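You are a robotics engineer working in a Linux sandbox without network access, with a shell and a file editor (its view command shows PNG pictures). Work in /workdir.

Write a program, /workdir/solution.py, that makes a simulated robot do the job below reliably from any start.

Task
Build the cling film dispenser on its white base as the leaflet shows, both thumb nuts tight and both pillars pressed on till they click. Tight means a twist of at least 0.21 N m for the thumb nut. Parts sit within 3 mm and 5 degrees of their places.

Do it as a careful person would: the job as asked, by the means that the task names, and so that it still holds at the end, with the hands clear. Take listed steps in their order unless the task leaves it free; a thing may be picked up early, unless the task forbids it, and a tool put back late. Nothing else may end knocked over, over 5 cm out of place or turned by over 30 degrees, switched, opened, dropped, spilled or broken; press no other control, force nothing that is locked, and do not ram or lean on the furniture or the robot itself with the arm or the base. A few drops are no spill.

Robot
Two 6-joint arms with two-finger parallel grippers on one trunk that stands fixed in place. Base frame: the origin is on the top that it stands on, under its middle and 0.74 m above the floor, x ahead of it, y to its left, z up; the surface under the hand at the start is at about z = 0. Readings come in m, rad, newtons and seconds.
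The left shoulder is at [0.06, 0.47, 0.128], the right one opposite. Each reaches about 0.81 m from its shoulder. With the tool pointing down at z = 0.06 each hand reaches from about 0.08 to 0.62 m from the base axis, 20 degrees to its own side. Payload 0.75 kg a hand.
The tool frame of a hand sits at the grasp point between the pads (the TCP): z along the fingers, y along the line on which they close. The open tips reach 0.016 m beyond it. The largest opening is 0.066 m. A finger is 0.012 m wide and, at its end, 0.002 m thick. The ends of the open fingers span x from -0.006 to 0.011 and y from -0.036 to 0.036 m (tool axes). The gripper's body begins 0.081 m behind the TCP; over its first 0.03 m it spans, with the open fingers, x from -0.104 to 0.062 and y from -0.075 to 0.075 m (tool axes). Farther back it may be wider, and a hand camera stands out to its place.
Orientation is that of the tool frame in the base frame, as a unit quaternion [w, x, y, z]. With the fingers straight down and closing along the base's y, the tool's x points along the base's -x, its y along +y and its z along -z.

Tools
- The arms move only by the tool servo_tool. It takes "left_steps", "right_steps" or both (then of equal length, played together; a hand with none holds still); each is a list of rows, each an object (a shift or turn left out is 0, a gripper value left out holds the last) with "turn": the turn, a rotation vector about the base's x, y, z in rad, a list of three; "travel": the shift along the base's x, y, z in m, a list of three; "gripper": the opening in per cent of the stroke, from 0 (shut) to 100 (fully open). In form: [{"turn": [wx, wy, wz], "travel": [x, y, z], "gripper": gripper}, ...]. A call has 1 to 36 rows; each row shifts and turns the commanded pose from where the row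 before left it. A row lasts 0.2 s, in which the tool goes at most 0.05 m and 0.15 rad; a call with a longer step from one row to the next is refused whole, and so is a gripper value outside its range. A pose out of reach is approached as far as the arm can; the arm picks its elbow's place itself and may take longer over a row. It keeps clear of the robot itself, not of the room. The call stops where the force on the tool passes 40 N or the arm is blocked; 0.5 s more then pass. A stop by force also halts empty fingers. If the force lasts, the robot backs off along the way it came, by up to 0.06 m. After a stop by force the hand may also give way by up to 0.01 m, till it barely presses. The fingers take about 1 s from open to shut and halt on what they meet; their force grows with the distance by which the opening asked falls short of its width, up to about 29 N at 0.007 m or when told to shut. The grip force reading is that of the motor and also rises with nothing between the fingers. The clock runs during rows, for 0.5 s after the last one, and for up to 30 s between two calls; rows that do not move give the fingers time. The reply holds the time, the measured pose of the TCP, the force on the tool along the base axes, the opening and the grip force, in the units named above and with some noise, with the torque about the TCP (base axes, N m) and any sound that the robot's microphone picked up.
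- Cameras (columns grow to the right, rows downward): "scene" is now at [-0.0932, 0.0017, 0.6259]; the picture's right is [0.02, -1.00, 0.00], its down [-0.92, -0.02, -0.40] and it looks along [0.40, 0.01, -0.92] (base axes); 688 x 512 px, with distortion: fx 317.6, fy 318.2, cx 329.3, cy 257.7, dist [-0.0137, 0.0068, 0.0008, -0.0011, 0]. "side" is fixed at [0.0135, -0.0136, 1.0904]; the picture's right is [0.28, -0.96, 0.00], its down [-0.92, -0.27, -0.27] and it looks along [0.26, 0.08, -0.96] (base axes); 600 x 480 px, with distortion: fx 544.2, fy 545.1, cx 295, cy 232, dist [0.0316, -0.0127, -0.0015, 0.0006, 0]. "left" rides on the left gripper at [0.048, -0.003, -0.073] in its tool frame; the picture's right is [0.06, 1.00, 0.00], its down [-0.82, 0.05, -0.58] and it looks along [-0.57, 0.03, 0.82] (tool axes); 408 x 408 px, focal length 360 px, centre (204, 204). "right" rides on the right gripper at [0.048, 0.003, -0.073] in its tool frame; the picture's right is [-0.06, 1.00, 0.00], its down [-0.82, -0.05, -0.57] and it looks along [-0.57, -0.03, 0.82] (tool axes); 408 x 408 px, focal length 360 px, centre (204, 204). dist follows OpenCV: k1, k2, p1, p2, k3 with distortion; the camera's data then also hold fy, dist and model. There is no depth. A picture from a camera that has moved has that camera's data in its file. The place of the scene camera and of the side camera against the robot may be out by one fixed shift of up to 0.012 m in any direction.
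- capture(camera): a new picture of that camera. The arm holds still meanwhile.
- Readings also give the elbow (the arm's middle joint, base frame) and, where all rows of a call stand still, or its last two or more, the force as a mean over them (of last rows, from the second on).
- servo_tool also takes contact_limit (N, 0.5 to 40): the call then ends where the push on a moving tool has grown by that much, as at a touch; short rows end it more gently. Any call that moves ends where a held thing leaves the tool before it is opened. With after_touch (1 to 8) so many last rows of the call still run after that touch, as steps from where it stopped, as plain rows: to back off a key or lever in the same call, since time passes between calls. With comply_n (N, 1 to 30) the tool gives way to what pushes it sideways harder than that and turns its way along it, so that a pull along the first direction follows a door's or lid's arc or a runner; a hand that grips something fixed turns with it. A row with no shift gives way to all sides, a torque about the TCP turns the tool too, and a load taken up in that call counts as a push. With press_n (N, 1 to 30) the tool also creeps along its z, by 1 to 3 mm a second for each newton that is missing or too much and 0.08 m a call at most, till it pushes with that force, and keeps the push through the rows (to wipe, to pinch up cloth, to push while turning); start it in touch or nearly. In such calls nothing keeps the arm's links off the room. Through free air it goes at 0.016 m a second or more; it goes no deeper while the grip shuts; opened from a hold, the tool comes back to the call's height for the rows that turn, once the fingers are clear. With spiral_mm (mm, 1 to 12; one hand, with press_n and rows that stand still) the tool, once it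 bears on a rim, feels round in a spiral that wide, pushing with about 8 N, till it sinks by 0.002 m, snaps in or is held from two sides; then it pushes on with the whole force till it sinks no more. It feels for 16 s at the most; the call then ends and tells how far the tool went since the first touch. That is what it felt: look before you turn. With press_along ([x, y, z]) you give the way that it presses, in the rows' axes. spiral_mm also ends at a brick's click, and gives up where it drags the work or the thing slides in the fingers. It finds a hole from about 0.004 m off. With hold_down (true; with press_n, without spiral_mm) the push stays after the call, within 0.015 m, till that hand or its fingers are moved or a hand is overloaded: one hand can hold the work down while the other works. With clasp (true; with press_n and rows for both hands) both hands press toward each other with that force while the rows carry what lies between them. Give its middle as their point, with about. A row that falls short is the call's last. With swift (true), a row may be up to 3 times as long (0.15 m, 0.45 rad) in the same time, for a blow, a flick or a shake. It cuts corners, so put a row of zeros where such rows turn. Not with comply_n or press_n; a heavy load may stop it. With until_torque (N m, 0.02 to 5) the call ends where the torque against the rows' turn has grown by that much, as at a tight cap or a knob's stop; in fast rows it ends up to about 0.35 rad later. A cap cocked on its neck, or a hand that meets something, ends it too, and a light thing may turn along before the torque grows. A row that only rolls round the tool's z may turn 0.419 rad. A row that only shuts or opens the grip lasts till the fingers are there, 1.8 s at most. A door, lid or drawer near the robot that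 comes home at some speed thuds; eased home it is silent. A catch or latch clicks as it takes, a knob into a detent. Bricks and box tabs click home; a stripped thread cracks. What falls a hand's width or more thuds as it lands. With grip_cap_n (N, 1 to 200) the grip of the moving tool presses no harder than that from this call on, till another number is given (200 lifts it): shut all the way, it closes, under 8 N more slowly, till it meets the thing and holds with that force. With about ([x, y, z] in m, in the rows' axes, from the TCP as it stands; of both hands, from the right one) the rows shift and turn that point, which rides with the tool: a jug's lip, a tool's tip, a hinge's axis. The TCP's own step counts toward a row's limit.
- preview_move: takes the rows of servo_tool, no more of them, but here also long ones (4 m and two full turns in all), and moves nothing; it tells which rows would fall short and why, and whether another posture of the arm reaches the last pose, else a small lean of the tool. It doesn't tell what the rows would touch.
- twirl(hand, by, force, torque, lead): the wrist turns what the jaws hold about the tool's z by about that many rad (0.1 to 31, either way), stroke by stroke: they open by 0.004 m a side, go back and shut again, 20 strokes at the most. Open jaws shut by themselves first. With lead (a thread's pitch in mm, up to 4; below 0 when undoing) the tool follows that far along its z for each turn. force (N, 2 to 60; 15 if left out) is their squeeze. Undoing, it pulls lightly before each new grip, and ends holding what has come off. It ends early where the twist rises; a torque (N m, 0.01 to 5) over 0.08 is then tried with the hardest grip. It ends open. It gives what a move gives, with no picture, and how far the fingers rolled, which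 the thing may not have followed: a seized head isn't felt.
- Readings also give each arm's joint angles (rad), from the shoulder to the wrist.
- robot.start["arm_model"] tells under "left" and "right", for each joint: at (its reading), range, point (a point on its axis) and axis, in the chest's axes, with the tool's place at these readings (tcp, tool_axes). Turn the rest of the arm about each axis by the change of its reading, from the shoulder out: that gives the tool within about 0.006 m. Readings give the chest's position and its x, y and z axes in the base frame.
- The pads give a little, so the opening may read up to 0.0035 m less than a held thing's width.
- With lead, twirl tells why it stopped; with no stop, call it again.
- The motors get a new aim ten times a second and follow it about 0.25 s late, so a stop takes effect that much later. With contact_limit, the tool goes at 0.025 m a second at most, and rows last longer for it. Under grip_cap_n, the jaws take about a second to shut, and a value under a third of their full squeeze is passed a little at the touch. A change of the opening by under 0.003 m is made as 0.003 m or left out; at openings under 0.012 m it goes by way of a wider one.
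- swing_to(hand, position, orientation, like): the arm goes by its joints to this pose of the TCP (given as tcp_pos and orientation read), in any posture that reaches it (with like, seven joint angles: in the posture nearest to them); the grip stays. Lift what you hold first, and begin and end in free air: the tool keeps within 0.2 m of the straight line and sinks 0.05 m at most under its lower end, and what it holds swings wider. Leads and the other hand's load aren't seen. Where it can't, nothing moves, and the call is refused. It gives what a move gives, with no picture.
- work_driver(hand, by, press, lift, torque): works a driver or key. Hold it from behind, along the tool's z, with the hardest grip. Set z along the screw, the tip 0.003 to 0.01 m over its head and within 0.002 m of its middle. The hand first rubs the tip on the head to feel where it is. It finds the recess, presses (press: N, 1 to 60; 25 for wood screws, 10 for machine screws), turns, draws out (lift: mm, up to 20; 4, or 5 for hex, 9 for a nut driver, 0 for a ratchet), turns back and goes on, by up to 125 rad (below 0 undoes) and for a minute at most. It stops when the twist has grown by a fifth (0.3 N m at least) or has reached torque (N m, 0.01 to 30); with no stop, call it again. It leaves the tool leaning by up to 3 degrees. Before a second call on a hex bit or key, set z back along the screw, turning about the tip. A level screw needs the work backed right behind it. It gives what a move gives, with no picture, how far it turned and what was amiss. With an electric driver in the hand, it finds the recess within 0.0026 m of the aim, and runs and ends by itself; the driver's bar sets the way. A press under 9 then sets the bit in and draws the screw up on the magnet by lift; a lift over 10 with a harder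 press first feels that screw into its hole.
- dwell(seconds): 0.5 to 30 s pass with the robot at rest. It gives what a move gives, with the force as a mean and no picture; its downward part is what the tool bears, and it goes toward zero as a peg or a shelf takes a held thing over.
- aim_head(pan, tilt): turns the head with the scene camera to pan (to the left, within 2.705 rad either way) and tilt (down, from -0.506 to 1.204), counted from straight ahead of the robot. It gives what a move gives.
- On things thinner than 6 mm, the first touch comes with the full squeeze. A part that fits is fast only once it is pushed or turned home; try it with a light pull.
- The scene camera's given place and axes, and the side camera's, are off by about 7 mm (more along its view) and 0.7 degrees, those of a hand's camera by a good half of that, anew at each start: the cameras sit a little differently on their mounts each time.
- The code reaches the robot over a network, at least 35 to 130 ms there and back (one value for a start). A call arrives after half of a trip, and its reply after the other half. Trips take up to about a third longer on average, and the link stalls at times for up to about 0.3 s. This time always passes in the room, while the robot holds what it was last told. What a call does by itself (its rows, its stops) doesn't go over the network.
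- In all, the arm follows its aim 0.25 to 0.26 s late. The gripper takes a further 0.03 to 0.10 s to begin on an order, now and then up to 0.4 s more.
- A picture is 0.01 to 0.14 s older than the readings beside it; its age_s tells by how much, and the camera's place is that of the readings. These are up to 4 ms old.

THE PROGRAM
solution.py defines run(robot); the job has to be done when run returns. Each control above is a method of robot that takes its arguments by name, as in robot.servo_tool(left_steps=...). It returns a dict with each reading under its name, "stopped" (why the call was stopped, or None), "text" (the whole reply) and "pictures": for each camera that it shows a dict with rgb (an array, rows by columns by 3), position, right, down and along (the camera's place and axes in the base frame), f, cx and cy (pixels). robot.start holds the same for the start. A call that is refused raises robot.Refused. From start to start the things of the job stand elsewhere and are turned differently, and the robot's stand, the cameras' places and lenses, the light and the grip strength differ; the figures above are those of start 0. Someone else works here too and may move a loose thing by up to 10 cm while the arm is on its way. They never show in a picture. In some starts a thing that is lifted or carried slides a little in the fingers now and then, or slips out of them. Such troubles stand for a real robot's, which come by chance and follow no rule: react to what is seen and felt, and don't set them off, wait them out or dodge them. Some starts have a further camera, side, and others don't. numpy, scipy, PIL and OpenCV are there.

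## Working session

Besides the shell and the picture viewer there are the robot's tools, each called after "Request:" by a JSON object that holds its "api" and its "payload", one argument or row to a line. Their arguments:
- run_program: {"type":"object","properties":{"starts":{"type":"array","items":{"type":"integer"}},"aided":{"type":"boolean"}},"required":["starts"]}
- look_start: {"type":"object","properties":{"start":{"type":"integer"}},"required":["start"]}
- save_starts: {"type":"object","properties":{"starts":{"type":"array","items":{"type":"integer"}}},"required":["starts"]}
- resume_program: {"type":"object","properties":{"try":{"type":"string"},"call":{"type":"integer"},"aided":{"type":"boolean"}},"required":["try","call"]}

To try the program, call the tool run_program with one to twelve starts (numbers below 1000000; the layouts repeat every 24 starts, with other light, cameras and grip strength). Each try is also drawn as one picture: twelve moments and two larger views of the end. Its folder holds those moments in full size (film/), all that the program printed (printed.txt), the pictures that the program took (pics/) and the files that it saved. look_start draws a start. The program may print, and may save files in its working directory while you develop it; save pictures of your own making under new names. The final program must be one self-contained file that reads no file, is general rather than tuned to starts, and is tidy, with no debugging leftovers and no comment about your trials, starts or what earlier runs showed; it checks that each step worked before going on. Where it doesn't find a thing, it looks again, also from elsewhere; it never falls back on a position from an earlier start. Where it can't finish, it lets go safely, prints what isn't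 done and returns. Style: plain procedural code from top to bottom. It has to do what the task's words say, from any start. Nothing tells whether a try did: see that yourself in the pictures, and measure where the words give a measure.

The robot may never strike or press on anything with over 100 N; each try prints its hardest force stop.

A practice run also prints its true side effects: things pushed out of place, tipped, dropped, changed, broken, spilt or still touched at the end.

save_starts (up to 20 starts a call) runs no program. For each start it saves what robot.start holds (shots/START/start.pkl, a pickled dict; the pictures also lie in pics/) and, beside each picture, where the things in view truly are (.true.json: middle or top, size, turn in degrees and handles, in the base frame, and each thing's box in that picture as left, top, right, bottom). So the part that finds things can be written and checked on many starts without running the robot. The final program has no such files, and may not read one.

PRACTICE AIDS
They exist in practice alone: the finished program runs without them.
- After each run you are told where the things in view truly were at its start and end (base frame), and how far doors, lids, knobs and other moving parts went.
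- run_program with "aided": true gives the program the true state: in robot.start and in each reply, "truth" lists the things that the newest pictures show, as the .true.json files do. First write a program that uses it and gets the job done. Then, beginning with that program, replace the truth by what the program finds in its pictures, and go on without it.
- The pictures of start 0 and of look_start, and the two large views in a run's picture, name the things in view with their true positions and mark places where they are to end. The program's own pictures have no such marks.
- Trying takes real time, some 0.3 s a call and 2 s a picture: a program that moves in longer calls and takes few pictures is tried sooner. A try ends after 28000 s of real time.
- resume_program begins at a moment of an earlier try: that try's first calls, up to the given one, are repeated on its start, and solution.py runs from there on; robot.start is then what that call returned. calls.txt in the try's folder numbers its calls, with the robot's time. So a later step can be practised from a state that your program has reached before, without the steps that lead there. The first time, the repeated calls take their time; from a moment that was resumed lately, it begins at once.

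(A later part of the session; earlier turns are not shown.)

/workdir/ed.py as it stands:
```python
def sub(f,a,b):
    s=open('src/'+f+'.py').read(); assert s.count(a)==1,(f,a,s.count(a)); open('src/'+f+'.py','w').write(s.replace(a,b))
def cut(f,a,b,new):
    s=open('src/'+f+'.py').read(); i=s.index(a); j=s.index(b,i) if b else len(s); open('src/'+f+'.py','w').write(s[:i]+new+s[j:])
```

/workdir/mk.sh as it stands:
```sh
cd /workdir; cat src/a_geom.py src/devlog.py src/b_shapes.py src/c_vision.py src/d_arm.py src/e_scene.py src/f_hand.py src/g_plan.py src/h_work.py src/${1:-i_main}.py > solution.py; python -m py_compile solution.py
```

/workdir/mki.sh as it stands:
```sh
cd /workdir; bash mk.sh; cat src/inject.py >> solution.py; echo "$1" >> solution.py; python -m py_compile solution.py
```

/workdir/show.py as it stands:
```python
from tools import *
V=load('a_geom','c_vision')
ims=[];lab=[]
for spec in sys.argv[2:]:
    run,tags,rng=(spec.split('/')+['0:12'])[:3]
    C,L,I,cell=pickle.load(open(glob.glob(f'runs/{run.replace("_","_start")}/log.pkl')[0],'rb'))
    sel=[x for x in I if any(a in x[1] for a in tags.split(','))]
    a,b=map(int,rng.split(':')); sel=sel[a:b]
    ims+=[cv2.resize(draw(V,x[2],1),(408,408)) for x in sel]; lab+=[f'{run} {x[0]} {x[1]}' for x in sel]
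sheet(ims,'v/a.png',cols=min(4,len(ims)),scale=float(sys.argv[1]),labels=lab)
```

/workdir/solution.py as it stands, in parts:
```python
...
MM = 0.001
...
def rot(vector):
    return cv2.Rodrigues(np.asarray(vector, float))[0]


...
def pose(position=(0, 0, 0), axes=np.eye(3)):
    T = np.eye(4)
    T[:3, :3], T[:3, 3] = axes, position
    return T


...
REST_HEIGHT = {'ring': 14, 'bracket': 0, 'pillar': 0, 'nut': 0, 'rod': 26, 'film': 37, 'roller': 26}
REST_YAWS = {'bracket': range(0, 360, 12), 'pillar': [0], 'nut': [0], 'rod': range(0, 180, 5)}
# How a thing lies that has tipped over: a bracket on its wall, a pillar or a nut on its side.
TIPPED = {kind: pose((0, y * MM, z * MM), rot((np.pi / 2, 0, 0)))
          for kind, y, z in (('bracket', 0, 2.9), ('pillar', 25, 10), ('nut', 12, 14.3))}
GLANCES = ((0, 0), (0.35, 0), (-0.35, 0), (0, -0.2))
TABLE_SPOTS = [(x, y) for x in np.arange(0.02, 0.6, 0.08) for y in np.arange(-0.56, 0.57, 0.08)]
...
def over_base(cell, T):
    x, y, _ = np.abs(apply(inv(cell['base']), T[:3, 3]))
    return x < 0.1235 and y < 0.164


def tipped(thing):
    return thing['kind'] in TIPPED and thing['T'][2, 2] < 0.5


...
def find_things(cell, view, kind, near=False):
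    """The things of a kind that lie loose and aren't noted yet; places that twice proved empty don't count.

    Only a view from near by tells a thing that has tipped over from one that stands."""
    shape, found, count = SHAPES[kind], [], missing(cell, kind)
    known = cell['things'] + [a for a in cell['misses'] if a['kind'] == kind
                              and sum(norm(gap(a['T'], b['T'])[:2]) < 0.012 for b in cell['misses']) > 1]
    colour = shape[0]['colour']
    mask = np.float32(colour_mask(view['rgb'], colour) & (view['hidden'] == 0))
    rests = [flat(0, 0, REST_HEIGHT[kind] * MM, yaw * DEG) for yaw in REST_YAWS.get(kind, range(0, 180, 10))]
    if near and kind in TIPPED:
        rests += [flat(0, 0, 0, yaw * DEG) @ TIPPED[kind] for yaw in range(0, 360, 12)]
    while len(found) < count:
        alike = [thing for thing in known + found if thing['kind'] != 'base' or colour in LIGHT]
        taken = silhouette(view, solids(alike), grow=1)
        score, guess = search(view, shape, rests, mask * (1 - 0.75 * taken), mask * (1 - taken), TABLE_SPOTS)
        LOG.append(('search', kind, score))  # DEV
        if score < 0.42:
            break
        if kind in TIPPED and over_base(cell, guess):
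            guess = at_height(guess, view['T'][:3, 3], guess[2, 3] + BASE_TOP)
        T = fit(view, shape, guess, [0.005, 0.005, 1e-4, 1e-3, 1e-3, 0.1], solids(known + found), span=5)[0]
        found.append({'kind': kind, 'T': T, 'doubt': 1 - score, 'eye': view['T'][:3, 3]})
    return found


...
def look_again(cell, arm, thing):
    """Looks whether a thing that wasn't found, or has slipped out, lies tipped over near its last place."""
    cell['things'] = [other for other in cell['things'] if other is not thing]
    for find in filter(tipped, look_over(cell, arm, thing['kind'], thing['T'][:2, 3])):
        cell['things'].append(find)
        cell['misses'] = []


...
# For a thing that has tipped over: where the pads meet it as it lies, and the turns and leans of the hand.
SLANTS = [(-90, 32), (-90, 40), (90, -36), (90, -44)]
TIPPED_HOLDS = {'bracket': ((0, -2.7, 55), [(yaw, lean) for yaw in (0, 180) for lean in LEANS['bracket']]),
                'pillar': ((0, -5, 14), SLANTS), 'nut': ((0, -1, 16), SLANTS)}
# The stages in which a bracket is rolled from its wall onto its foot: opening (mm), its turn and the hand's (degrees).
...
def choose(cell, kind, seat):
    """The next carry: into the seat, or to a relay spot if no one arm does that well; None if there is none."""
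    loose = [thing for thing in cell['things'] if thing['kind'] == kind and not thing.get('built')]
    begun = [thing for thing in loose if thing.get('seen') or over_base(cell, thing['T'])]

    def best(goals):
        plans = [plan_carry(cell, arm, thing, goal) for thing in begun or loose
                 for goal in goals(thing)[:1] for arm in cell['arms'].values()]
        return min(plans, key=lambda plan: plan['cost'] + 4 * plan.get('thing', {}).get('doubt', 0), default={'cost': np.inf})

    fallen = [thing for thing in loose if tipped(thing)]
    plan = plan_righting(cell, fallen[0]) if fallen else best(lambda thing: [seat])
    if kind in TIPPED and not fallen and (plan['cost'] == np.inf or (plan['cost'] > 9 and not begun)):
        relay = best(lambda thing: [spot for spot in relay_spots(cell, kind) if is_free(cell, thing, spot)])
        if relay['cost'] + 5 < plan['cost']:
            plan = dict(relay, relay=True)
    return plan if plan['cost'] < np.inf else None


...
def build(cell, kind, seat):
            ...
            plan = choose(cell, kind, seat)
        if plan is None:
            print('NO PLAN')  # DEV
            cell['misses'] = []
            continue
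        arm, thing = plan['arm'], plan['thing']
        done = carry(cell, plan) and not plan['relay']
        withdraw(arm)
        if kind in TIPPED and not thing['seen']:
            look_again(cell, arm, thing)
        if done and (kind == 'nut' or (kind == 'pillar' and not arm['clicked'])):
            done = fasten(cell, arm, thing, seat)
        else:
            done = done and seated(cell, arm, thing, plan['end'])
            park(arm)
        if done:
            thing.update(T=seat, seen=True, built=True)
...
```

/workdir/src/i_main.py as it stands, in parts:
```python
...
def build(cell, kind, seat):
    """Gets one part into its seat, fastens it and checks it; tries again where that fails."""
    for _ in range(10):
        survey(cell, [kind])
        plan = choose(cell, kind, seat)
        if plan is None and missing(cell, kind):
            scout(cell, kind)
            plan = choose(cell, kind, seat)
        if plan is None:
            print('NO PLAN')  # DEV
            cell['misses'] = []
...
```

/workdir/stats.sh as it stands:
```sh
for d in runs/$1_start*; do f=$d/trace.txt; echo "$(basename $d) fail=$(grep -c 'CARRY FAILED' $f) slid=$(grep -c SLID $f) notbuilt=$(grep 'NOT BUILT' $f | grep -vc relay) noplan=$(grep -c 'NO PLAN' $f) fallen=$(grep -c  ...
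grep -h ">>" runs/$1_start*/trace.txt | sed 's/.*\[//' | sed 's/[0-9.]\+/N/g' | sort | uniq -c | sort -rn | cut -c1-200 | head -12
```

Request:
{"api": "run_program", "payload": {
  "starts": [34,2,15,21],
  "aided": true
}}

```text
start 34: the program ran to its end; ended at 882 s after 376 calls; force stops 0; side effects: none; picture: runs/023_start34/film.png
truly, at the start (base frame, m): side bracket middle [0.362, -0.146, 0.039], turned 97.0 degrees; side bracket middle [0.471, -0.304, 0.039], turned -110.0 degrees; cup ring middle [0.169, -0.309, 0.018], turned -76.0 degrees; roller middle [0.339, 0.415, 0.026], turned -80.0 degrees; guide rod middle [0.285, 0.406, 0.026], turned -80.0 degrees; roller middle [0.401, 0.426, 0.026], turned -80.0 degrees; guide rod middle [0.455, 0.435, 0.026], turned -80.0 degrees; narrow film roll middle [0.526, 0.447, 0.037], turned -80.0 degrees; thumb nut middle [0.157, -0.113, 0.01], turned -97.0 degrees; pillar middle [0.139, -0.012, 0.029], turned -89.0 degrees; thumb nut middle [0.089, -0.113, 0.01], turned -60.0 degrees; pillar middle [0.249, -0.11, 0.029], turned -57.0 degrees; roller rack middle [0.411, 0.427, 0.016], turned -80.0 degrees; ring stand middle [0.169, -0.309, 0.007], turned -76.0 degrees
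truly, at the end (base frame, m): side bracket middle [0.366, 0.223, 0.049], turned 90.0 degrees; side bracket middle [0.366, -0.023, 0.049], turned -90.0 degrees; cup ring middle [0.169, -0.309, 0.018], turned -76.0 degrees; roller middle [0.339, 0.415, 0.026], turned -80.0 degrees; guide rod middle [0.285, 0.406, 0.026], turned -80.0 degrees; roller middle [0.401, 0.426, 0.026], turned -80.0 degrees; guide rod middle [0.455, 0.435, 0.026], turned -80.0 degrees; narrow film roll middle [0.526, 0.447, 0.037], turned -80.0 degrees; thumb nut middle [0.166, -0.116, 0.013], turned -95.0 degrees; pillar middle [0.139, -0.012, 0.029], turned -89.0 degrees; thumb nut middle [0.361, 0.241, 0.036], turned -30.0 degrees; pillar middle [0.249, -0.11, 0.029], turned -57.0 degrees; roller rack middle [0.411, 0.427, 0.016], turned -80.0 degrees; ring stand middle [0.169, -0.309, 0.007], turned -76.0 degrees
Not done: left thumb nut, right thumb nut, left pillar, right pillar, cup ring, far roller, near roller, far rod, near rod, film roll

start 2: the program ran to its end; ended at 521 s after 230 calls; force stops 0; side effects: none; picture: runs/023_start2/film.png
truly, at the start (base frame, m): side bracket middle [0.367, -0.219, 0.039], turned 84.0 degrees; side bracket middle [0.45, -0.358, 0.039], turned -116.0 degrees; cup ring middle [0.263, -0.381, 0.018], turned -74.0 degrees; roller middle [0.377, 0.391, 0.026], turned -107.0 degrees; guide rod middle [0.325, 0.407, 0.026], turned -107.0 degrees; roller middle [0.437, 0.374, 0.026], turned -107.0 degrees; guide rod middle [0.489, 0.358, 0.026], turned -107.0 degrees; narrow film roll middle [0.559, 0.337, 0.037], turned -107.0 degrees; thumb nut middle [0.084, -0.125, 0.01], turned -76.0 degrees; pillar middle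 [0.154, -0.154, 0.029], turned -122.0 degrees; thumb nut middle [0.181, -0.21, 0.01], turned -82.0 degrees; pillar middle [0.244, -0.234, 0.029], turned -107.0 degrees; roller rack middle [0.447, 0.37, 0.016], turned -107.0 degrees; leaflet middle [0.571, -0.043, 0.133], turned -92.0 degrees; ring stand middle [0.263, -0.381, 0.007], turned -74.0 degrees
truly, at the end (base frame, m): side bracket middle [0.366, 0.173, 0.049], turned 90.0 degrees; side bracket middle [0.367, -0.072, 0.049], turned -90.0 degrees; cup ring middle [0.263, -0.381, 0.018], turned -74.0 degrees; roller middle [0.377, 0.391, 0.026], turned -107.0 degrees; guide rod middle [0.325, 0.407, 0.026], turned -107.0 degrees; roller middle [0.437, 0.374, 0.026], turned -107.0 degrees; guide rod middle [0.489, 0.358, 0.026], turned -107.0 degrees; narrow film roll middle [0.559, 0.337, 0.037], turned -107.0 degrees; thumb nut middle [0.127, -0.165, 0.01], turned 174.0 degrees; pillar middle [0.154, -0.154, 0.029], turned -122.0 degrees; thumb nut middle [0.181, -0.21, 0.01], turned -82.0 degrees; pillar middle [0.244, -0.234, 0.029], turned -107.0 degrees; ring stand middle [0.263, -0.381, 0.007], turned -74.0 degrees; roller rack middle [0.447, 0.37, 0.016], turned -107.0 degrees
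Not done: left thumb nut, right thumb nut, left pillar, right pillar, cup ring, far roller, near roller, far rod, near rod, film roll

start 15: the program ran to its end; ended at 645 s after 284 calls; force stops 0; side effects: none; picture: runs/023_start15/film.png
truly, at the start (base frame, m): side bracket middle [0.364, -0.18, 0.039], turned 92.0 degrees; side bracket middle [0.424, -0.372, 0.039], turned -121.0 degrees; cup ring middle [0.239, -0.39, 0.018], turned -55.0 degrees; roller middle [0.315, 0.387, 0.026], turned -78.0 degrees; guide rod middle [0.261, 0.376, 0.026], turned -78.0 degrees; roller middle [0.375, 0.4, 0.026], turned -78.0 degrees; guide rod middle [0.429, 0.411, 0.026], turned -78.0 degrees; narrow film roll middle [0.5, 0.426, 0.037], turned -78.0 degrees; thumb nut middle [0.261, -0.241, 0.01], turned -107.0 degrees; pillar middle [0.15, -0.145, 0.029], turned -76.0 degrees; thumb nut middle [0.235, -0.156, 0.01], turned -66.0 degrees; pillar middle [0.141, -0.201, 0.029], turned -124.0 degrees; leaflet middle [0.572, 0.018, 0.133], turned -94.0 degrees; roller rack middle [0.386, 0.402, 0.016], turned -78.0 degrees; ring stand middle [0.239, -0.39, 0.007], turned -55.0 degrees
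truly, at the end (base frame, m): side bracket middle [0.365, 0.173, 0.049], turned 90.0 degrees; side bracket middle [0.366, -0.073, 0.049], turned -90.0 degrees; cup ring middle [0.239, -0.39, 0.018], turned -55.0 degrees; roller middle [0.315, 0.387, 0.026], turned -78.0 degrees; guide rod middle [0.261, 0.376, 0.026], turned -78.0 degrees; roller middle [0.375, 0.4, 0.026], turned -78.0 degrees; guide rod middle [0.429, 0.411, 0.026], turned -78.0 degrees; narrow film roll middle [0.5, 0.426, 0.037], turned -78.0 degrees; thumb nut middle [0.199, -0.26, 0.01], turned -105.0 degrees; pillar middle [0.15, -0.145, 0.029], turned -76.0 degrees; thumb nut middle [0.275, -0.163, 0.01], turned -134.0 degrees; pillar middle [0.141, -0.201, 0.029], turned -124.0 degrees; ring stand middle [0.239, -0.39, 0.007], turned -55.0 degrees; roller rack middle [0.386, 0.402, 0.016], turned -78.0 degrees
Not done: left thumb nut, right thumb nut, left pillar, right pillar, cup ring, far roller, near roller, far rod, near rod, film roll

start 21: the program ran to its end; ended at 686 s after 304 calls; force stops 0; side effects: none; picture: runs/023_start21/film.png
truly, at the start (base frame, m): side bracket middle [0.37, -0.197, 0.039], turned 94.0 degrees; side bracket middle [0.428, -0.343, 0.039], turned -52.0 degrees; cup ring middle [0.246, -0.404, 0.018], turned -105.0 degrees; roller middle [0.369, 0.375, 0.026], turned -103.0 degrees; guide rod middle [0.315, 0.387, 0.026], turned -103.0 degrees; roller middle [0.429, 0.361, 0.026], turned -103.0 degrees; guide rod middle [0.483, 0.349, 0.026], turned -103.0 degrees; narrow film roll middle [0.553, 0.333, 0.037], turned -103.0 degrees; thumb nut middle [0.104, -0.039, 0.01], turned -84.0 degrees; pillar middle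 [0.151, -0.044, 0.029], turned -62.0 degrees; thumb nut middle [0.068, -0.147, 0.01], turned -56.0 degrees; pillar middle [0.146, -0.167, 0.029], turned -71.0 degrees; roller rack middle [0.44, 0.359, 0.016], turned -103.0 degrees; leaflet middle [0.581, -0.001, 0.133], turned -91.0 degrees; ring stand middle [0.246, -0.404, 0.007], turned -105.0 degrees
truly, at the end (base frame, m): side bracket middle [0.367, 0.172, 0.049], turned 90.0 degrees; side bracket middle [0.366, -0.073, 0.049], turned -90.0 degrees; cup ring middle [0.246, -0.404, 0.018], turned -105.0 degrees; roller middle [0.369, 0.375, 0.026], turned -103.0 degrees; guide rod middle [0.315, 0.387, 0.026], turned -103.0 degrees; roller middle [0.429, 0.361, 0.026], turned -103.0 degrees; guide rod middle [0.483, 0.349, 0.026], turned -103.0 degrees; narrow film roll middle [0.553, 0.333, 0.037], turned -103.0 degrees; thumb nut middle [0.388, 0.176, 0.031], turned 34.0 degrees; pillar middle [0.151, -0.044, 0.029], turned -62.0 degrees; thumb nut middle [0.068, -0.147, 0.01], turned -56.0 degrees; pillar middle [0.146, -0.167, 0.029], turned -71.0 degrees; ring stand middle [0.246, -0.404, 0.007], turned -105.0 degrees; roller rack middle [0.44, 0.359, 0.016], turned -103.0 degrees
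Not done: left thumb nut, right thumb nut, left pillar, right pillar, cup ring, far roller, near roller, far rod, near rod, film roll
```

```bash
cd /workdir && for s in 34 2 15 21; do echo == $s; grep -v "^  base\|errors\|^survey\|lower\|fit_held\|gripped\|level" runs/023_start$s/trace.txt | sed 's/ q \[.*\] / /; s/ sd .*//' | cut -c1-200 | head -90; done
```

```text
== 34
carry right bracket cost 1.3 relay lean 10.0 40
  locate bracket 1.00 [ 0.75  0.42 -0.15] [-0.06  0.21  0.12]
INJECT pick bracket [([0.368, -0.228, 0.033], 104.0, 90), ([0.472, -0.307, 0.039], -107.0, 0)] 54
CARRY FAILED   54
  look over bracket [ 0.36 -0.19] [(array([ 358.49, -202.2 ,    2.92]), 14, np.True_, 0.07)] 60
NOT BUILT relay 61
carry right bracket cost 8.2 relay lean 10.0 62
  locate bracket 0.94 [-0.51  0.61  0.2 ] [ 0.39  0.18 -0.14]
SLID 78
  at bottom True [ 0.64  1.46 -0.55] [-0.33 -0.18 -0.12]
   roll [-0.6   0.15 -0.04] [ 0.09 -0.02  0.26] 0.0057 79
   roll [0.2  0.61 0.31] [ 0.09 -0.03 -0.07] 0.0057 80
   roll [-0.13 -1.83  0.4 ] [-0.21 -0.04 -0.26] 0.0057 81
   roll [ 0.25  1.01 -0.93] [-0.05 -0.17  0.3 ] 0.0157 82
   roll [-0.12  1.33  0.05] [ 0.24 -0.18  0.21] 0.0277 83
   roll [ 0.2  -0.35  0.61] [-0.    0.22 -0.16] 0.0398 84
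NOT BUILT relay 87
carry left bracket cost 0.9  lean 0.0 88
  locate bracket 1.00 [-5.98 -2.49  0.08] [ 0.06  0.29 -0.22]
  locate bracket 0.99 [-0.1   0.26  0.05] [ 0.01 -0.01  0.03]
INJECT seat bracket [([0.369, 0.149, 0.045], -176.0, 90), ([0.472, -0.308, 0.039], -107.0, 0)] 105
CARRY FAILED taken  105
  look over bracket [0.36 0.18] [(array([366.01, 175.89,  12.92]), 4, np.True_, 0.18)] 111
NOT BUILT  112
carry left bracket cost 5.7 relay lean 0.0 113
  locate bracket 0.83 [-0.56 -0.4   0.42] [-0.52 -0.97  0.27]
  at bottom True [ 0.7  -0.74 -0.78] [ 0.05  0.05 -0.27]
   roll [ 0.74 -0.89 -0.36] [-0.13  0.2   0.19] 0.0057 129
   roll [ 0.34 -0.02 -0.6 ] [0.06 0.08 0.24] 0.0057 130
   roll [-0.74 -0.75  0.35] [-0.08 -0.07 -0.16] 0.0057 131
   roll [-0.47 -1.15  1.06] [-0.13  0.04  0.06] 0.0157 132
   roll [ 0.91 -0.39  1.06] [-0.05 -0.03  0.23] 0.0277 133
   roll [-0.12  0.44 -0.22] [ 0.07 -0.08  0.05] 0.0398 134
NOT BUILT relay 137
carry left bracket cost 0.2  lean 0.0 138
  locate bracket 0.99 [-0.3   6.51 -0.06] [ 0.15  0.21 -0.19]
  locate bracket 1.00 [-0.   -0.05  0.03] [-0.04  0.05 -0.07]
  at bottom True [ 0.21  0.16 -0.02] [ 0.41  0.06 -0.16]
  seated bracket 0.96 [-0.46  0.17  0.2 ] [-0.01 -0.03 -0.09]
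Done: left side bracket
carry right bracket cost 2.2  lean -10.0 165
  locate bracket 0.97 [-1.55  3.52 -0.16] [0.22 0.28 0.03]
INJECT pick bracket [([0.366, 0.223, 0.049], 90.0, 0), ([0.475, -0.297, 0.039], -105.0, 0)] 179
CARRY FAILED   179
  look over bracket [ 0.48 -0.29] [(array([ 482.53, -278.39,   -0.01]), 165, np.False_, 0.07)] 185
NOT BUILT  186
carry right bracket cost 3.1  lean -20.0 187
  locate bracket 0.99 [-1.85  3.16 -0.11] [ 0.16  0.06 -0.12]
  at bottom True [0.08 1.18 0.48] [-0.08  0.03  0.1 ]
  seated bracket 0.99 [ 0.53  0.13 -0.16] [0.01 0.11 0.05]
Done: right side bracket
carry left nut cost 4.2  lean 12.0 212
  locate nut 0.90 [ 2.87 -0.76  0.22] [-0.07 -0.01 -0.35]
INJECT pick nut [([0.166, -0.118, 0.013], -100.0, 51), ([0.089, -0.113, 0.01], -60.0, 0)] 227
CARRY FAILED   227
  look over nut [ 0.16 -0.13] [(array([ 160.41, -119.71,   14.3 ]), 34, np.True_, 0.08)] 233
NOT BUILT  234
carry right nut cost 18.1 relay lean 0.0 235
  locate nut 0.62 [0.68 0.21 0.01] [ 0.03 -0.04  2.08]
CARRY FAILED taken holding 293
  look over nut [ 0.16 -0.12] [(array([ 167.9 , -127.79,   -0.  ]), -2, np.False_, 0.14)] 309
NOT BUILT relay 310
carry left nut cost 5.2  lean -12.0 311
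  locate nut 0.94 [ 3.   -1.1   0.25] [0.   0.01 2.62]
INJECT seat nut [([0.166, -0.116, 0.013], -95.0, 52), ([0.361, 0.241, 0.036], -30.0, 39)] 327
CARRY FAILED taken  327
  look over nut [0.36 0.23] [] 333
NOT BUILT  334
carry right nut cost 2.1 relay lean 0.0 335
  locate nut 0.28 [13.77 -5.57  0.01] [ 0.03  0.01 -1.56]
CARRY FAILED   337
  look over nut [ 0.24 -0.57] [(array([ 579.48, -568.88,    0.  ]), 0, np.False_, 0.32)] 341
NOT BUILT relay 342
carry right nut cost 2.3 relay lean 0.0 343
  locate nut 0.28 [15.35 -2.89  0.01] [-0.04  0.02  0.65]
CARRY FAILED   345
  look over nut [ 0.24 -0.57] [(array([ 571.68, -548.81,   14.3 ]), 2, np.True_, 0.31)] 349
NOT BUILT relay 350
carry right nut cost 19.0 relay lean 0.0 351
  locate nut 0.00 [-0. -0. -0.] [ 0. -0. -0.]
CARRY FAILED   354
  look over nut [ 0.57 -0.55] [(array([ 336.4 , -551.54,   14.3 ]), 0, np.True_, 0.33)] 359
NOT BUILT relay 360
carry right nut cost 19.2 relay lean 0.0 361
  locate nut 0.00 [0. 0. 0.] [-0.  0.  0.]
CARRY FAILED   364
  look over nut [ 0.34 -0.55] [(array([ 239.52, -551.63,   14.3 ]), 0, np.True_, 0.34)] 369
NOT BUILT relay 370
NO PLAN
NO PLAN
== 2
carry right bracket cost 1.1 relay lean 10.0 38
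  locate bracket 0.98 [-0.49  0.19 -0.16] [-0.25  0.28  0.6 ]
INJECT pick bracket [([0.358, -0.217, 0.039], 81.0, 0), ([0.45, -0.358, 0.039], -115.0, 0)] 52
CARRY FAILED   52
  look over bracket [ 0.37 -0.26] [(array([ 360.41, -253.24,    0.  ]), -9, np.False_, 0.08)] 58
NOT BUILT relay 59
carry right bracket cost 1.6 relay lean 0.0 60
  locate bracket 0.05 [ -5.21 -13.17  -0.01] [-0.01 -0.    4.44]
CARRY FAILED   62
  look over bracket [ 0.36 -0.25] [(array([ 304.47, -212.85,    0.  ]), -14, np.False_, 0.29)] 66
NOT BUILT relay 67
carry right bracket cost 1.2 relay lean 10.0 68
  locate bracket 0.98 [ 0.25  0.5  -0.06] [-0.14  0.11 -0.15]
  at bottom True [ 0.43  0.43 -0.25] [-0.03  0.05 -0.04]
NOT BUILT relay 89
carry left bracket cost 0.9  lean 10.0 90
  locate bracket 0.99 [ 0.16 -0.24 -0.1 ] [0.12 0.26 0.23]
INJECT seat bracket [([0.366, 0.173, 0.049], 90.0, 0), ([0.45, -0.358, 0.039], -115.0, 0)] 107
CARRY FAILED taken  107
  look over bracket [0.37 0.14] [(array([372.7 , 168.24,  10.  ]), -180, np.False_, 0.33)] 113
NOT BUILT  114
carry left bracket cost 0.2  lean 0.0 115
  locate bracket 0.97 [ 0.46 -1.2   0.16] [-0.04  0.24 -0.45]
  at bottom True [-0.34 -0.5  -0.01] [0.06 0.14 0.07]
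  seated bracket 0.97 [-0.33 -0.24 -0.24] [ 0.13  0.07 -0.03]
Done: left side bracket
carry right bracket cost 0.2  lean 0.0 141
  locate bracket 0.98 [-1.46  1.31 -0.09] [-0.09  0.28 -0.48]
INJECT pick bracket [([0.366, 0.173, 0.049], 90.0, 0), ([0.454, -0.355, 0.039], -112.0, 0)] 156
CARRY FAILED   156
  look over bracket [ 0.47 -0.34] [(array([ 471.72, -334.15,    0.  ]), 158, np.False_, 0.05)] 162
NOT BUILT  163
carry right bracket cost 0.9  lean -10.0 164
  locate bracket 0.98 [-2.    1.21 -0.06] [-0.06  0.31  0.04]
  at bottom True [0.19 1.   0.04] [-0.02  0.01  0.04]
  seated bracket 0.97 [ 0.39  0.47 -0.04] [ 0.02  0.05 -0.04]
Done: right side bracket
carry left nut cost 6.0  lean -23.0 191
  locate nut 0.91 [ 2.27 -0.12  0.28] [-0.03  0.03  2.02]
INJECT pick nut [([0.127, -0.165, 0.01], 174.0, 180), ([0.181, -0.21, 0.01], -82.0, 0)] 210
CARRY FAILED   210
  look over nut [ 0.09 -0.13] [(array([ 138.22, -180.62,   14.3 ]), -170, np.True_, 0.11)] 217
NOT BUILT  218
NO PLAN
NO PLAN
NO PLAN
NO PLAN
NO PLAN
NO PLAN
NO PLAN
NO PLAN
NO PLAN
NO PLAN
NO PLAN
NO PLAN
NO PLAN
Not done: left thumb nut, right thumb nut, left pillar, right pillar, cup ring, far roller, near roller, far rod, near rod, film roll
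== 15
carry right bracket cost 0.9 relay lean 0.0 38
  locate bracket 0.95 [ 0.19  0.39 -0.13] [-0.16  0.22  0.4 ]
INJECT pick bracket [([0.355, -0.268, 0.033], 89.0, 90), ([0.424, -0.372, 0.039], -121.0, 0)] 52
CARRY FAILED   52
  look over bracket [ 0.37 -0.21] [(array([ 363.99, -227.66,    2.9 ]), -1, np.True_, 0.03)] 58
NOT BUILT relay 59
carry right bracket cost 6.2 relay lean 0.0 60
  locate bracket 0.92 [-0.71  0.44 -0.09] [ 0.13 -0.06  0.6 ]
  at bottom True [-0.25  1.01 -0.53] [ 0.39  0.08 -0.19]
   roll [ 0.36  0.37 -0.12] [ 0.18 -0.07 -0.21] 0.0056 78
   roll [0.15 0.18 0.17] [ 0.22 -0.07 -0.2 ] 0.0056 79
   roll [-1.52 -0.43  0.88] [0.05 0.18 0.08] 0.0056 80
   roll [1.29 0.63 1.84] [ 0.01 -0.11  0.17] 0.0158 81
   roll [-0.14  1.05  1.92] [ 0.29 -0.33  0.09] 0.0277 82
   roll [0.33 0.42 2.5 ] [ 0.19 -0.23 -0.07] 0.0399 83
NOT BUILT relay 86
carry left bracket cost 1.6  lean -10.0 87
  locate bracket 0.97 [-8.56  0.4   0.13] [ 0.1   0.37 -0.34]
  locate bracket 0.99 [ 0.06  0.28 -0.04] [0.07 0.01 0.12]
INJECT seat bracket [([0.346, 0.099, 0.043], 89.0, 90), ([0.424, -0.372, 0.039], -121.0, 0)] 106
CARRY FAILED taken  106
  look over bracket [0.37 0.14] [(array([356.84, 139.65,  12.91]), -1, np.True_, 0.04)] 112
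NOT BUILT  113
carry left bracket cost 5.7 relay lean 0.0 114
  locate bracket 0.82 [-0.13 -0.41 -0.06] [-0.27  0.04 -0.38]
  at bottom True [ 0.5  -0.36 -0.66] [-0.27  0.14 -0.08]
   roll [ 1.09  0.04 -0.19] [-0.07 -0.27  0.19] 0.0056 130
   roll [ 0.72  0.24 -0.28] [ 0.17 -0.02  0.24] 0.0056 131
   roll [-0.53  0.6   0.4 ] [ 0.08  0.12 -0.01] 0.0056 132
   roll [ 0.16 -1.37  0.59] [-0.28  0.04 -0.09] 0.0158 133
   roll [ 0.04 -0.8  -0.  ] [-0.06 -0.13 -0.41] 0.0277 134
   roll [-0.55  1.37 -0.67] [ 0.05  0.14 -0.17] 0.0396 135
NOT BUILT relay 138
carry left bracket cost 0.2  lean 0.0 139
  locate bracket 0.99 [-0.58  6.06 -0.1 ] [0.1  0.14 0.01]
  locate bracket 0.99 [ 0.54 -0.11 -0.45] [ 0.17 -0.   -0.03]
  at bottom True [-0.45  0.46 -0.05] [ 0.04 -0.23 -0.21]
  seated bracket 0.95 [-1.19  0.49  0.06] [ 0.08  0.01 -0.2 ]
Done: left side bracket
carry right bracket cost 0.3  lean 0.0 165
  locate bracket 0.98 [-1.58  2.81  0.09] [0.18 0.34 0.56]
INJECT pick bracket [([0.365, 0.173, 0.049], 90.0, 0), ([0.473, -0.296, 0.033], -122.0, 90)] 179
CARRY FAILED   179
  look over bracket [ 0.45 -0.34] [(array([ 460.37, -328.12,    2.9 ]), 148, np.True_, 0.11)] 185
NOT BUILT  186
carry right bracket cost 5.7 relay lean 0.0 187
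  locate bracket 0.81 [-0.16  1.17 -0.22] [-0.02  0.26  0.2 ]
  at bottom True [ 0.05  0.35 -1.49] [ 0.19  0.08 -0.16]
   roll [-0.24  0.97 -0.74] [-0.01 -0.01 -0.03] 0.0056 205
   roll [-0.21 -0.35 -0.65] [ 0.1   0.07 -0.16] 0.0056 206
   roll [-0.78  0.33 -0.42] [ 0.15  0.36 -0.06] 0.0056 207
   roll [ 0.9  -0.12  1.15] [ 0.16  0.07 -0.46] 0.0158 208
   roll [ 0.51 -0.29  1.13] [ 0.19 -0.3   0.07] 0.0277 209
   roll [0.11 0.01 0.64] [ 0.05 -0.18  0.02] 0.0396 210
NOT BUILT relay 213
carry right bracket cost 0.3  lean 0.0 214
  locate bracket 0.98 [-5.95 -8.64 -0.18] [0.02 0.25 0.02]
  locate bracket 0.93 [ 0.41 -0.1  -0.1 ] [-0.07  0.41 -0.3 ]
  at bottom True [-0.18  0.08  0.34] [-0.02  0.    0.06]
  seated bracket 0.93 [-0.39 -0.14 -0.11] [0.   0.07 0.07]
Done: right side bracket
carry right nut cost 2.0 relay lean 0.0 242
  locate nut 0.94 [ 1.7  -0.4  -0.07] [ 0.03 -0.05  1.69]
INJECT pick nut [([0.261, -0.241, 0.01], -107.0, 0), ([0.275, -0.163, 0.01], -134.0, 180)] 258
CARRY FAILED   258
  look over nut [ 0.24 -0.15] [(array([ 282.68, -163.51,   -0.  ]), 2, np.False_, 0.16)] 264
NOT BUILT relay 265
carry right nut cost 2.0 relay lean 0.0 266
  locate nut 0.00 [0. 0. 0.] [-0.  0. -0.]
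CARRY FAILED   268
  look over nut [ 0.27 -0.24] [(array([ 201.12, -241.73,   14.3 ]), 25, np.True_, 0.28)] 272
NOT BUILT relay 273
NO PLAN
NO PLAN
NO PLAN
NO PLAN
NO PLAN
NO PLAN
NO PLAN
NO PLAN
NO PLAN
NO PLAN
NO PLAN
NO PLAN
Not done: left thumb nut, right thumb nut, left pillar, right pillar, cup ring, far roller, near roller, far rod, near rod, film roll
== 21
carry right bracket cost 1.1 relay lean 10.0 38
  locate bracket 0.97 [ 0.86  0.62 -0.15] [-0.18  0.29  0.46]
INJECT pick bracket [([0.366, -0.263, 0.033], 104.0, 90), ([0.43, -0.347, 0.039], -56.0, 0)] 53
CARRY FAILED   53
  look over bracket [ 0.38 -0.23] [(array([ 367.46, -226.19,    2.91]), 14, np.True_, 0.04)] 59
NOT BUILT relay 60
carry right bracket cost 5.6 relay lean 0.0 61
  locate bracket 0.90 [-0.56  0.44 -0.1 ] [0.04 0.09 0.15]
  at bottom True [ 0.01 -0.21 -0.76] [-0.12 -0.15 -0.21]
   roll [-0.96 -1.43  0.28] [-0.16 -0.11 -0.08] 0.0057 79
   roll [-0.25  0.1   0.59] [-0.03 -0.09 -0.14] 0.0057 80
   roll [ 0.05 -0.43  1.34] [ 0.15 -0.19  0.  ] 0.0057 81
   roll [ 0.59 -0.09  1.2 ] [-0.12  0.01  0.15] 0.0157 82
   roll [ 0.24  0.99 -0.23] [ 0.05 -0.05 -0.01] 0.0277 83
   roll [ 0.61  0.86 -0.18] [0.18 0.03 0.06] 0.0397 84
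NOT BUILT relay 87
carry right bracket cost 1.0 relay lean 10.0 88
  locate bracket 1.00 [-2.26  7.28 -0.16] [-0.06  0.3  -0.37]
  locate bracket 0.98 [ 0.07 -0.07 -0.11] [-0.06  0.07 -0.06]
  at bottom True [-0.79  1.17  0.54] [-0.01  0.21  0.26]
NOT BUILT relay 113
carry left bracket cost 1.1  lean 10.0 114
  locate bracket 1.00 [-0.55 -0.08  0.18] [0.02 0.08 0.24]
INJECT seat bracket [([0.362, 0.088, 0.045], -179.0, 90), ([0.43, -0.347, 0.039], -56.0, 0)] 128
CARRY FAILED taken  128
  look over bracket [0.37 0.15] [(array([373.5 , 125.75,  12.91]), 1, np.True_, 0.23)] 134
NOT BUILT  135
carry left bracket cost 5.7 relay lean 0.0 136
  locate bracket 0.81 [-0.51 -0.02  0.31] [-0.58 -0.91  0.34]
  at bottom True [ 0.68 -0.48 -0.65] [-0.28  0.05 -0.08]
   roll [ 0.55 -0.86 -0.52] [-0.12 -0.01 -0.03] 0.0057 152
   roll [ 0.3  -0.16 -0.36] [0.03 0.03 0.21] 0.0057 153
   roll [ 1.   -0.27 -0.25] [-0.18  0.1   0.19] 0.0057 154
   roll [ 0.06  0.   -0.39] [-0.07  0.07  0.37] 0.0157 155
   roll [-0.53 -0.07  0.6 ] [-0.05 -0.07 -0.26] 0.0277 156
   roll [ 1.23 -0.54  1.29] [-0.03 -0.24  0.36] 0.0397 157
NOT BUILT relay 160
carry left bracket cost 0.3  lean 0.0 161
  locate bracket 0.99 [ 1.65  6.   -0.03] [0.13 0.05 0.52]
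  locate bracket 0.99 [-0.11 -0.21  0.07] [ 0.    0.03 -0.03]
  at bottom True [ 0.91 -0.73  0.03] [0.06 0.03 0.15]
  seated bracket 0.98 [ 0.41 -0.86 -0.02] [0.05 0.11 0.27]
Done: left side bracket
carry right bracket cost 0.3  lean 0.0 189
  locate bracket 1.00 [ 0.4   1.18 -0.13] [-0.08  0.2  -0.13]
INJECT pick bracket [([0.367, 0.173, 0.049], 90.0, 0), ([0.422, -0.335, 0.039], -65.0, 0)] 203
CARRY FAILED   203
  look over bracket [ 0.42 -0.32] [(array([ 419.05, -307.7 ,    0.  ]), -155, np.False_, 0.04)] 209
NOT BUILT  210
carry right bracket cost 0.3  lean 0.0 211
  locate bracket 1.00 [-0.01  1.17 -0.07] [-0.07  0.14  0.1 ]
  at bottom True [0.49 0.72 0.5 ] [ 0.   -0.02  0.15]
  seated bracket 0.94 [ 0.69 -0.02 -0.04] [-0.08  0.09 -0.06]
Done: right side bracket
carry left nut cost 3.2  lean -12.0 238
  locate nut 0.93 [ 2.49 -0.64  0.29] [ 0.03  0.02 -0.86]
INJECT pick nut [([0.091, -0.025, 0.01], -97.0, 0), ([0.068, -0.147, 0.01], -56.0, 0)] 252
CARRY FAILED   252
  look over nut [ 0.12 -0.04] [(array([332.53, 143.63,  24.3 ]), 12, np.True_, 0.45)] 258
NOT BUILT  259
carry left nut cost 3.1  lean -12.0 260
  locate nut 0.91 [ 2.86 -0.58  0.16] [-0.01 -0.02  3.11]
INJECT seat nut [([0.388, 0.176, 0.031], 34.0, 90), ([0.068, -0.147, 0.01], -56.0, 0)] 279
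CARRY FAILED taken  279
  look over nut [0.38 0.19] [(array([539.17, 265.94,  14.3 ]), -7, np.True_, 0.56)] 285
NOT BUILT  286
carry left nut cost 7.7  lean 12.0 287
  locate nut 0.13 [-5.36 -8.    0.  ] [ 0.01 -0.    0.02]
CARRY FAILED   289
  look over nut [0.4 0.3] [(array([468.18, 262.  ,  14.3 ]), -154, np.True_, 0.36)] 293
NOT BUILT  294
NO PLAN
NO PLAN
NO PLAN
NO PLAN
NO PLAN
NO PLAN
NO PLAN
NO PLAN
NO PLAN
NO PLAN
NO PLAN
Not done: left thumb nut, right thumb nut, left pillar, right pillar, cup ring, far roller, near roller, far rod, near rod, film roll
```

```bash
cd /workdir && for f in runs/01[4-9]*/trace.txt runs/020*/trace.txt; do grep -B1 "^SLID" $f | grep fit_held | sed "s|^|$f|" ; done | awk '{gsub(/[\[\]]/," "); d=sqrt($6*$6+$8*$8); if (d>2.5) printf "%s %s %s d=%.1f rot=%s\n",$1,$3,$5,d,$10}' | sed 's/runs.//; s/.trace.txt//' ; python show.py 1 "023_34/over nut,locate nut/0:5" "023_2/over nut/0:1" "023_15/over nut/0:2" "023_21/over nut/0:2"
```

```text
014_start10 bracket 0.94 d=5.5 rot=0.52
014_start10 bracket 0.98 d=9.1 rot=0.33
014_start10 nut 0.49 d=7.8 rot=-1.85
014_start10 nut 0.45 d=7.2 rot=0.65
014_start10 nut 0.49 d=7.9 rot=-1.64
014_start10 nut 0.48 d=7.9 rot=-1.48
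014_start10 nut 0.54 d=8.2 rot=-8.46
014_start11 bracket 0.94 d=2.9 rot=-0.25
014_start11 pillar 0.95 d=4.7 rot=0.25
014_start11 pillar 0.90 d=2.7 rot=0.45
014_start13 bracket 0.96 d=2.9 rot=-0.6
014_start13 film 0.98 d=8.3 rot=6.39
014_start15 bracket 0.81 d=10.4 rot=-0.14
014_start15 bracket 0.91 d=5.2 rot=1.91
014_start15 pillar 0.49 d=3.2 rot=-3.49
014_start15 pillar 0.61 d=4.8 rot=-1.85
014_start16 bracket 0.95 d=7.7 rot=0.88
014_start16 roller 0.92 d=3.7 rot=1.27
014_start4 bracket 0.96 d=2.9 rot=-0.45
014_start4 pillar 0.62 d=2.6 rot=-2.48
014_start7 ring 0.68 d=4.4 rot=-1.55
014_start7 ring 0.87 d=2.7 rot=-2.31
015_start10 bracket 0.96 d=7.0 rot=1.12
015_start10 roller 1.00 d=3.0 rot=1.79
015_start17 bracket 0.96 d=5.3 rot=0.54
015_start19 bracket 0.84 d=4.1 rot=0.17
015_start19 bracket 0.93 d=2.8 rot=0.31
015_start19 rod 0.97 d=5.6 rot=-1.24
015_start2 rod 0.98 d=4.7 rot=-0.28
015_start22 bracket 0.96 d=3.4 rot=0.92
015_start22 bracket 0.88 d=5.3 rot=0.55
015_start23 bracket 0.94 d=3.2 rot=-0.52
015_start23 roller 0.91 d=3.1 rot=1.81
015_start23 film 1.00 d=5.7 rot=3.58
015_start9 rod 0.97 d=3.2 rot=3.08
017_start23 bracket 0.93 d=4.6 rot=0.87
017_start23 film 0.85 d=5.0 rot=3.68
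017_start31 film 0.89 d=5.8 rot=2.82
019_start16 roller 0.97 d=7.1 rot=0.27
019_start16 roller 0.81 d=3.4 rot=13.62
019_start16 roller 0.43 d=3.8 rot=8.52
019_start16 roller 0.83 d=4.0 rot=15.1
020_start26 bracket 0.98 d=3.7 rot=0.16
020_start26 pillar 0.92 d=3.6 rot=0.33
020_start30 rod 0.95 d=2.9 rot=2.83
020_start33 bracket 0.98 d=6.9 rot=0.93
020_start33 roller 0.98 d=3.3 rot=1.22
020_start34 bracket 0.95 d=5.1 rot=0.68
020_start34 bracket 0.49 d=6.0 rot=9.15
020_start34 bracket 0.56 d=6.7 rot=-0.28
020_start37 rod 0.96 d=3.3 rot=-3.48
```

View /workdir/v/a.png

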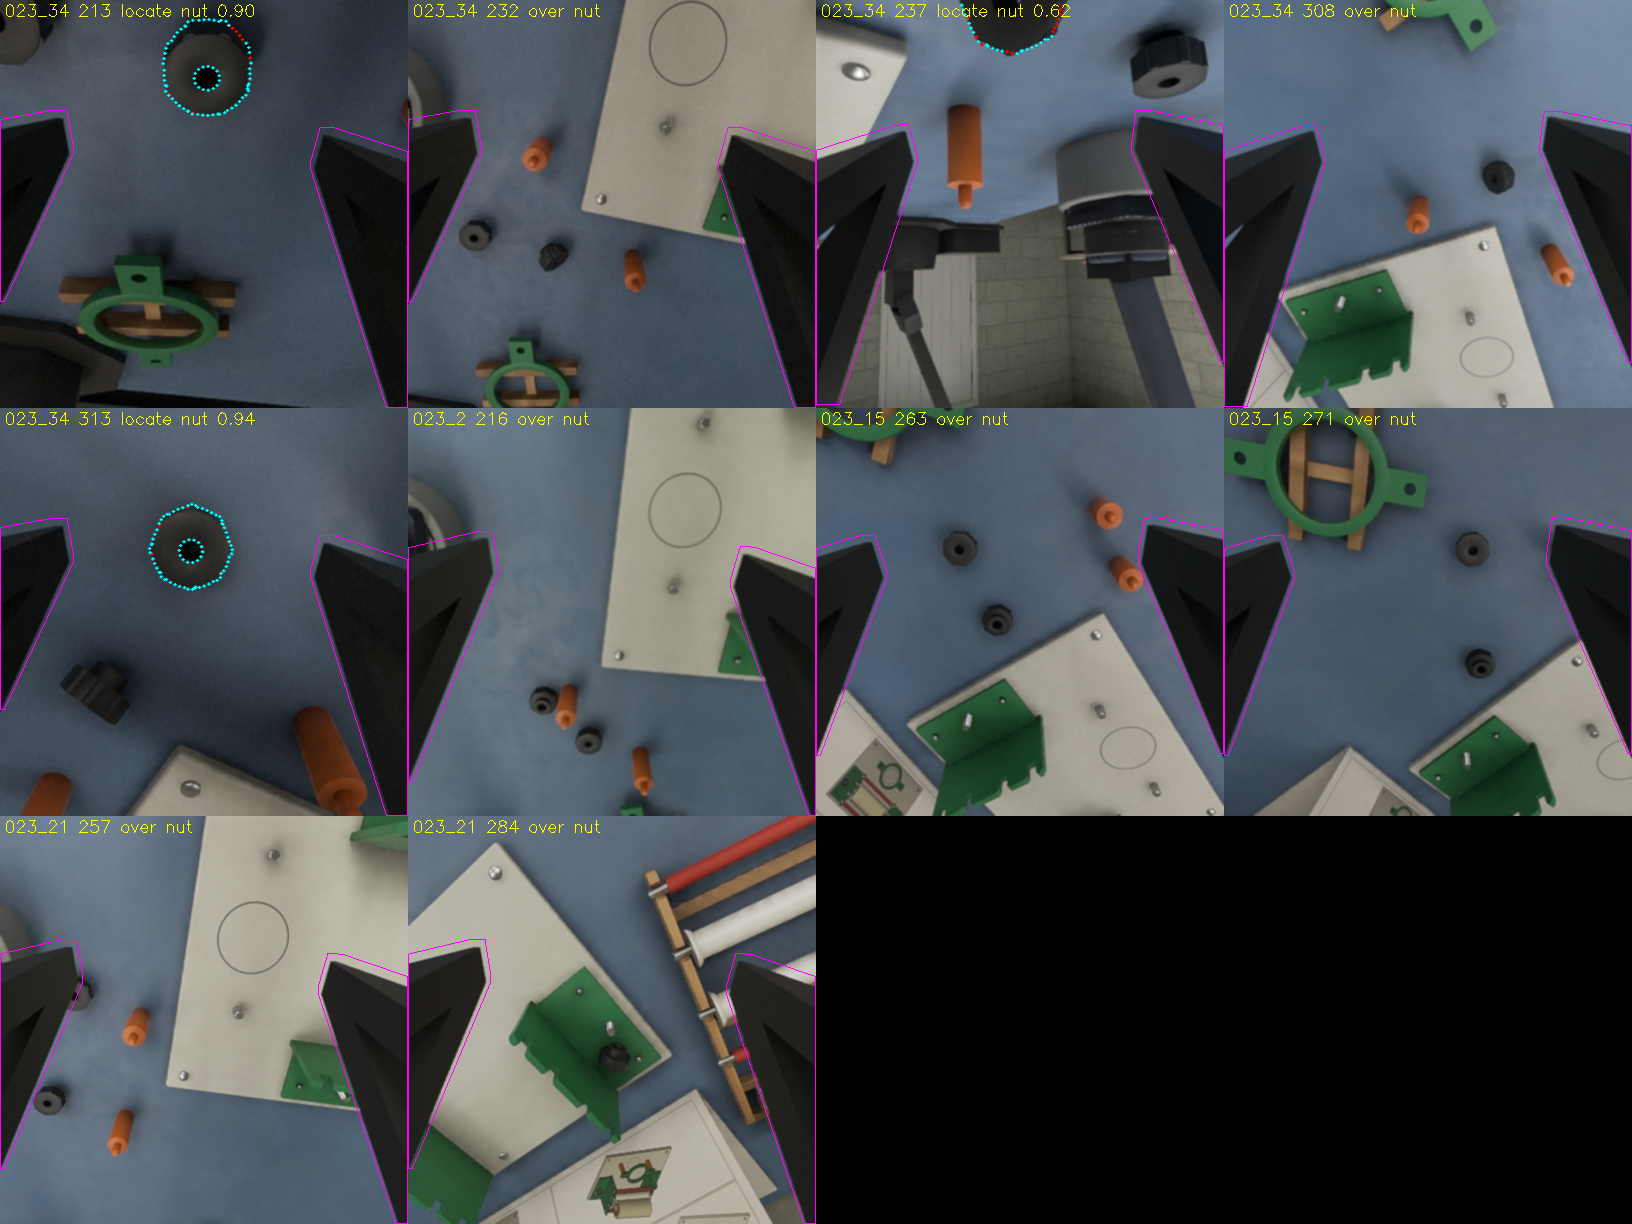

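```bash
cd /workdir && cat > e5.py <<'E'
from ed import *
sub('e_scene',"""# How a thing lies that has tipped over: a bracket on its wall, a pillar or a nut on its side.
TIPPED = {kind: pose((0, y * MM, z * MM), rot((np.pi / 2, 0, 0)))
          for kind, y, z in (('bracket', 0, 2.9), ('pillar', 25, 10), ('nut', 12, 14.3))}
""","""# How a thing lies that has tipped over: a bracket on its wall, a pillar on its side.
TIPPED = {'bracket': pose((0, 0, 2.9 * MM), rot((np.pi / 2, 0, 0))), 'pillar': pose((0, 25 * MM, 10 * MM), rot((np.pi / 2, 0, 0)))}
""")
sub('e_scene',"        if kind in TIPPED and over_base(cell, guess):","        if not REST_HEIGHT[kind] and over_base(cell, guess):")
sub('g_plan',"SLANTS = [(-90, 32), (-90, 40), (90, -36), (90, -44)]\n","")
sub('g_plan',"'pillar': ((0, -5, 14), SLANTS), 'nut': ((0, -1, 16), SLANTS)}","'pillar': ((0, -5, 14), [(-90, 32), (-90, 40), (90, -32), (90, -38)])}")
sub('g_plan',"    if kind in TIPPED and not fallen and (","    if not REST_HEIGHT[kind] and not fallen and (")
sub('i_main',"        if kind in TIPPED and not thing['seen']:","        if kind in TIPPED and not thing['seen'] and not tipped(thing):")
sub('i_main',"""            cell['misses'] = []
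            continue""","""            cell['things'], cell['misses'] = [thing for thing in cell['things'] if not tipped(thing)], []
            continue""")
E
python e5.py; bash mki.sh "SCRIPT.update({'pillar': ['pick', 'seat', 'none', 'pick']}); SCRIPT.update({k: ['pick', 'seat'] for k in ('ring', 'roller', 'rod', 'film')})"; sed -i 's/for _ in range(10):/for _ in range(14):/' solution.py
```

```text
(no output)
```

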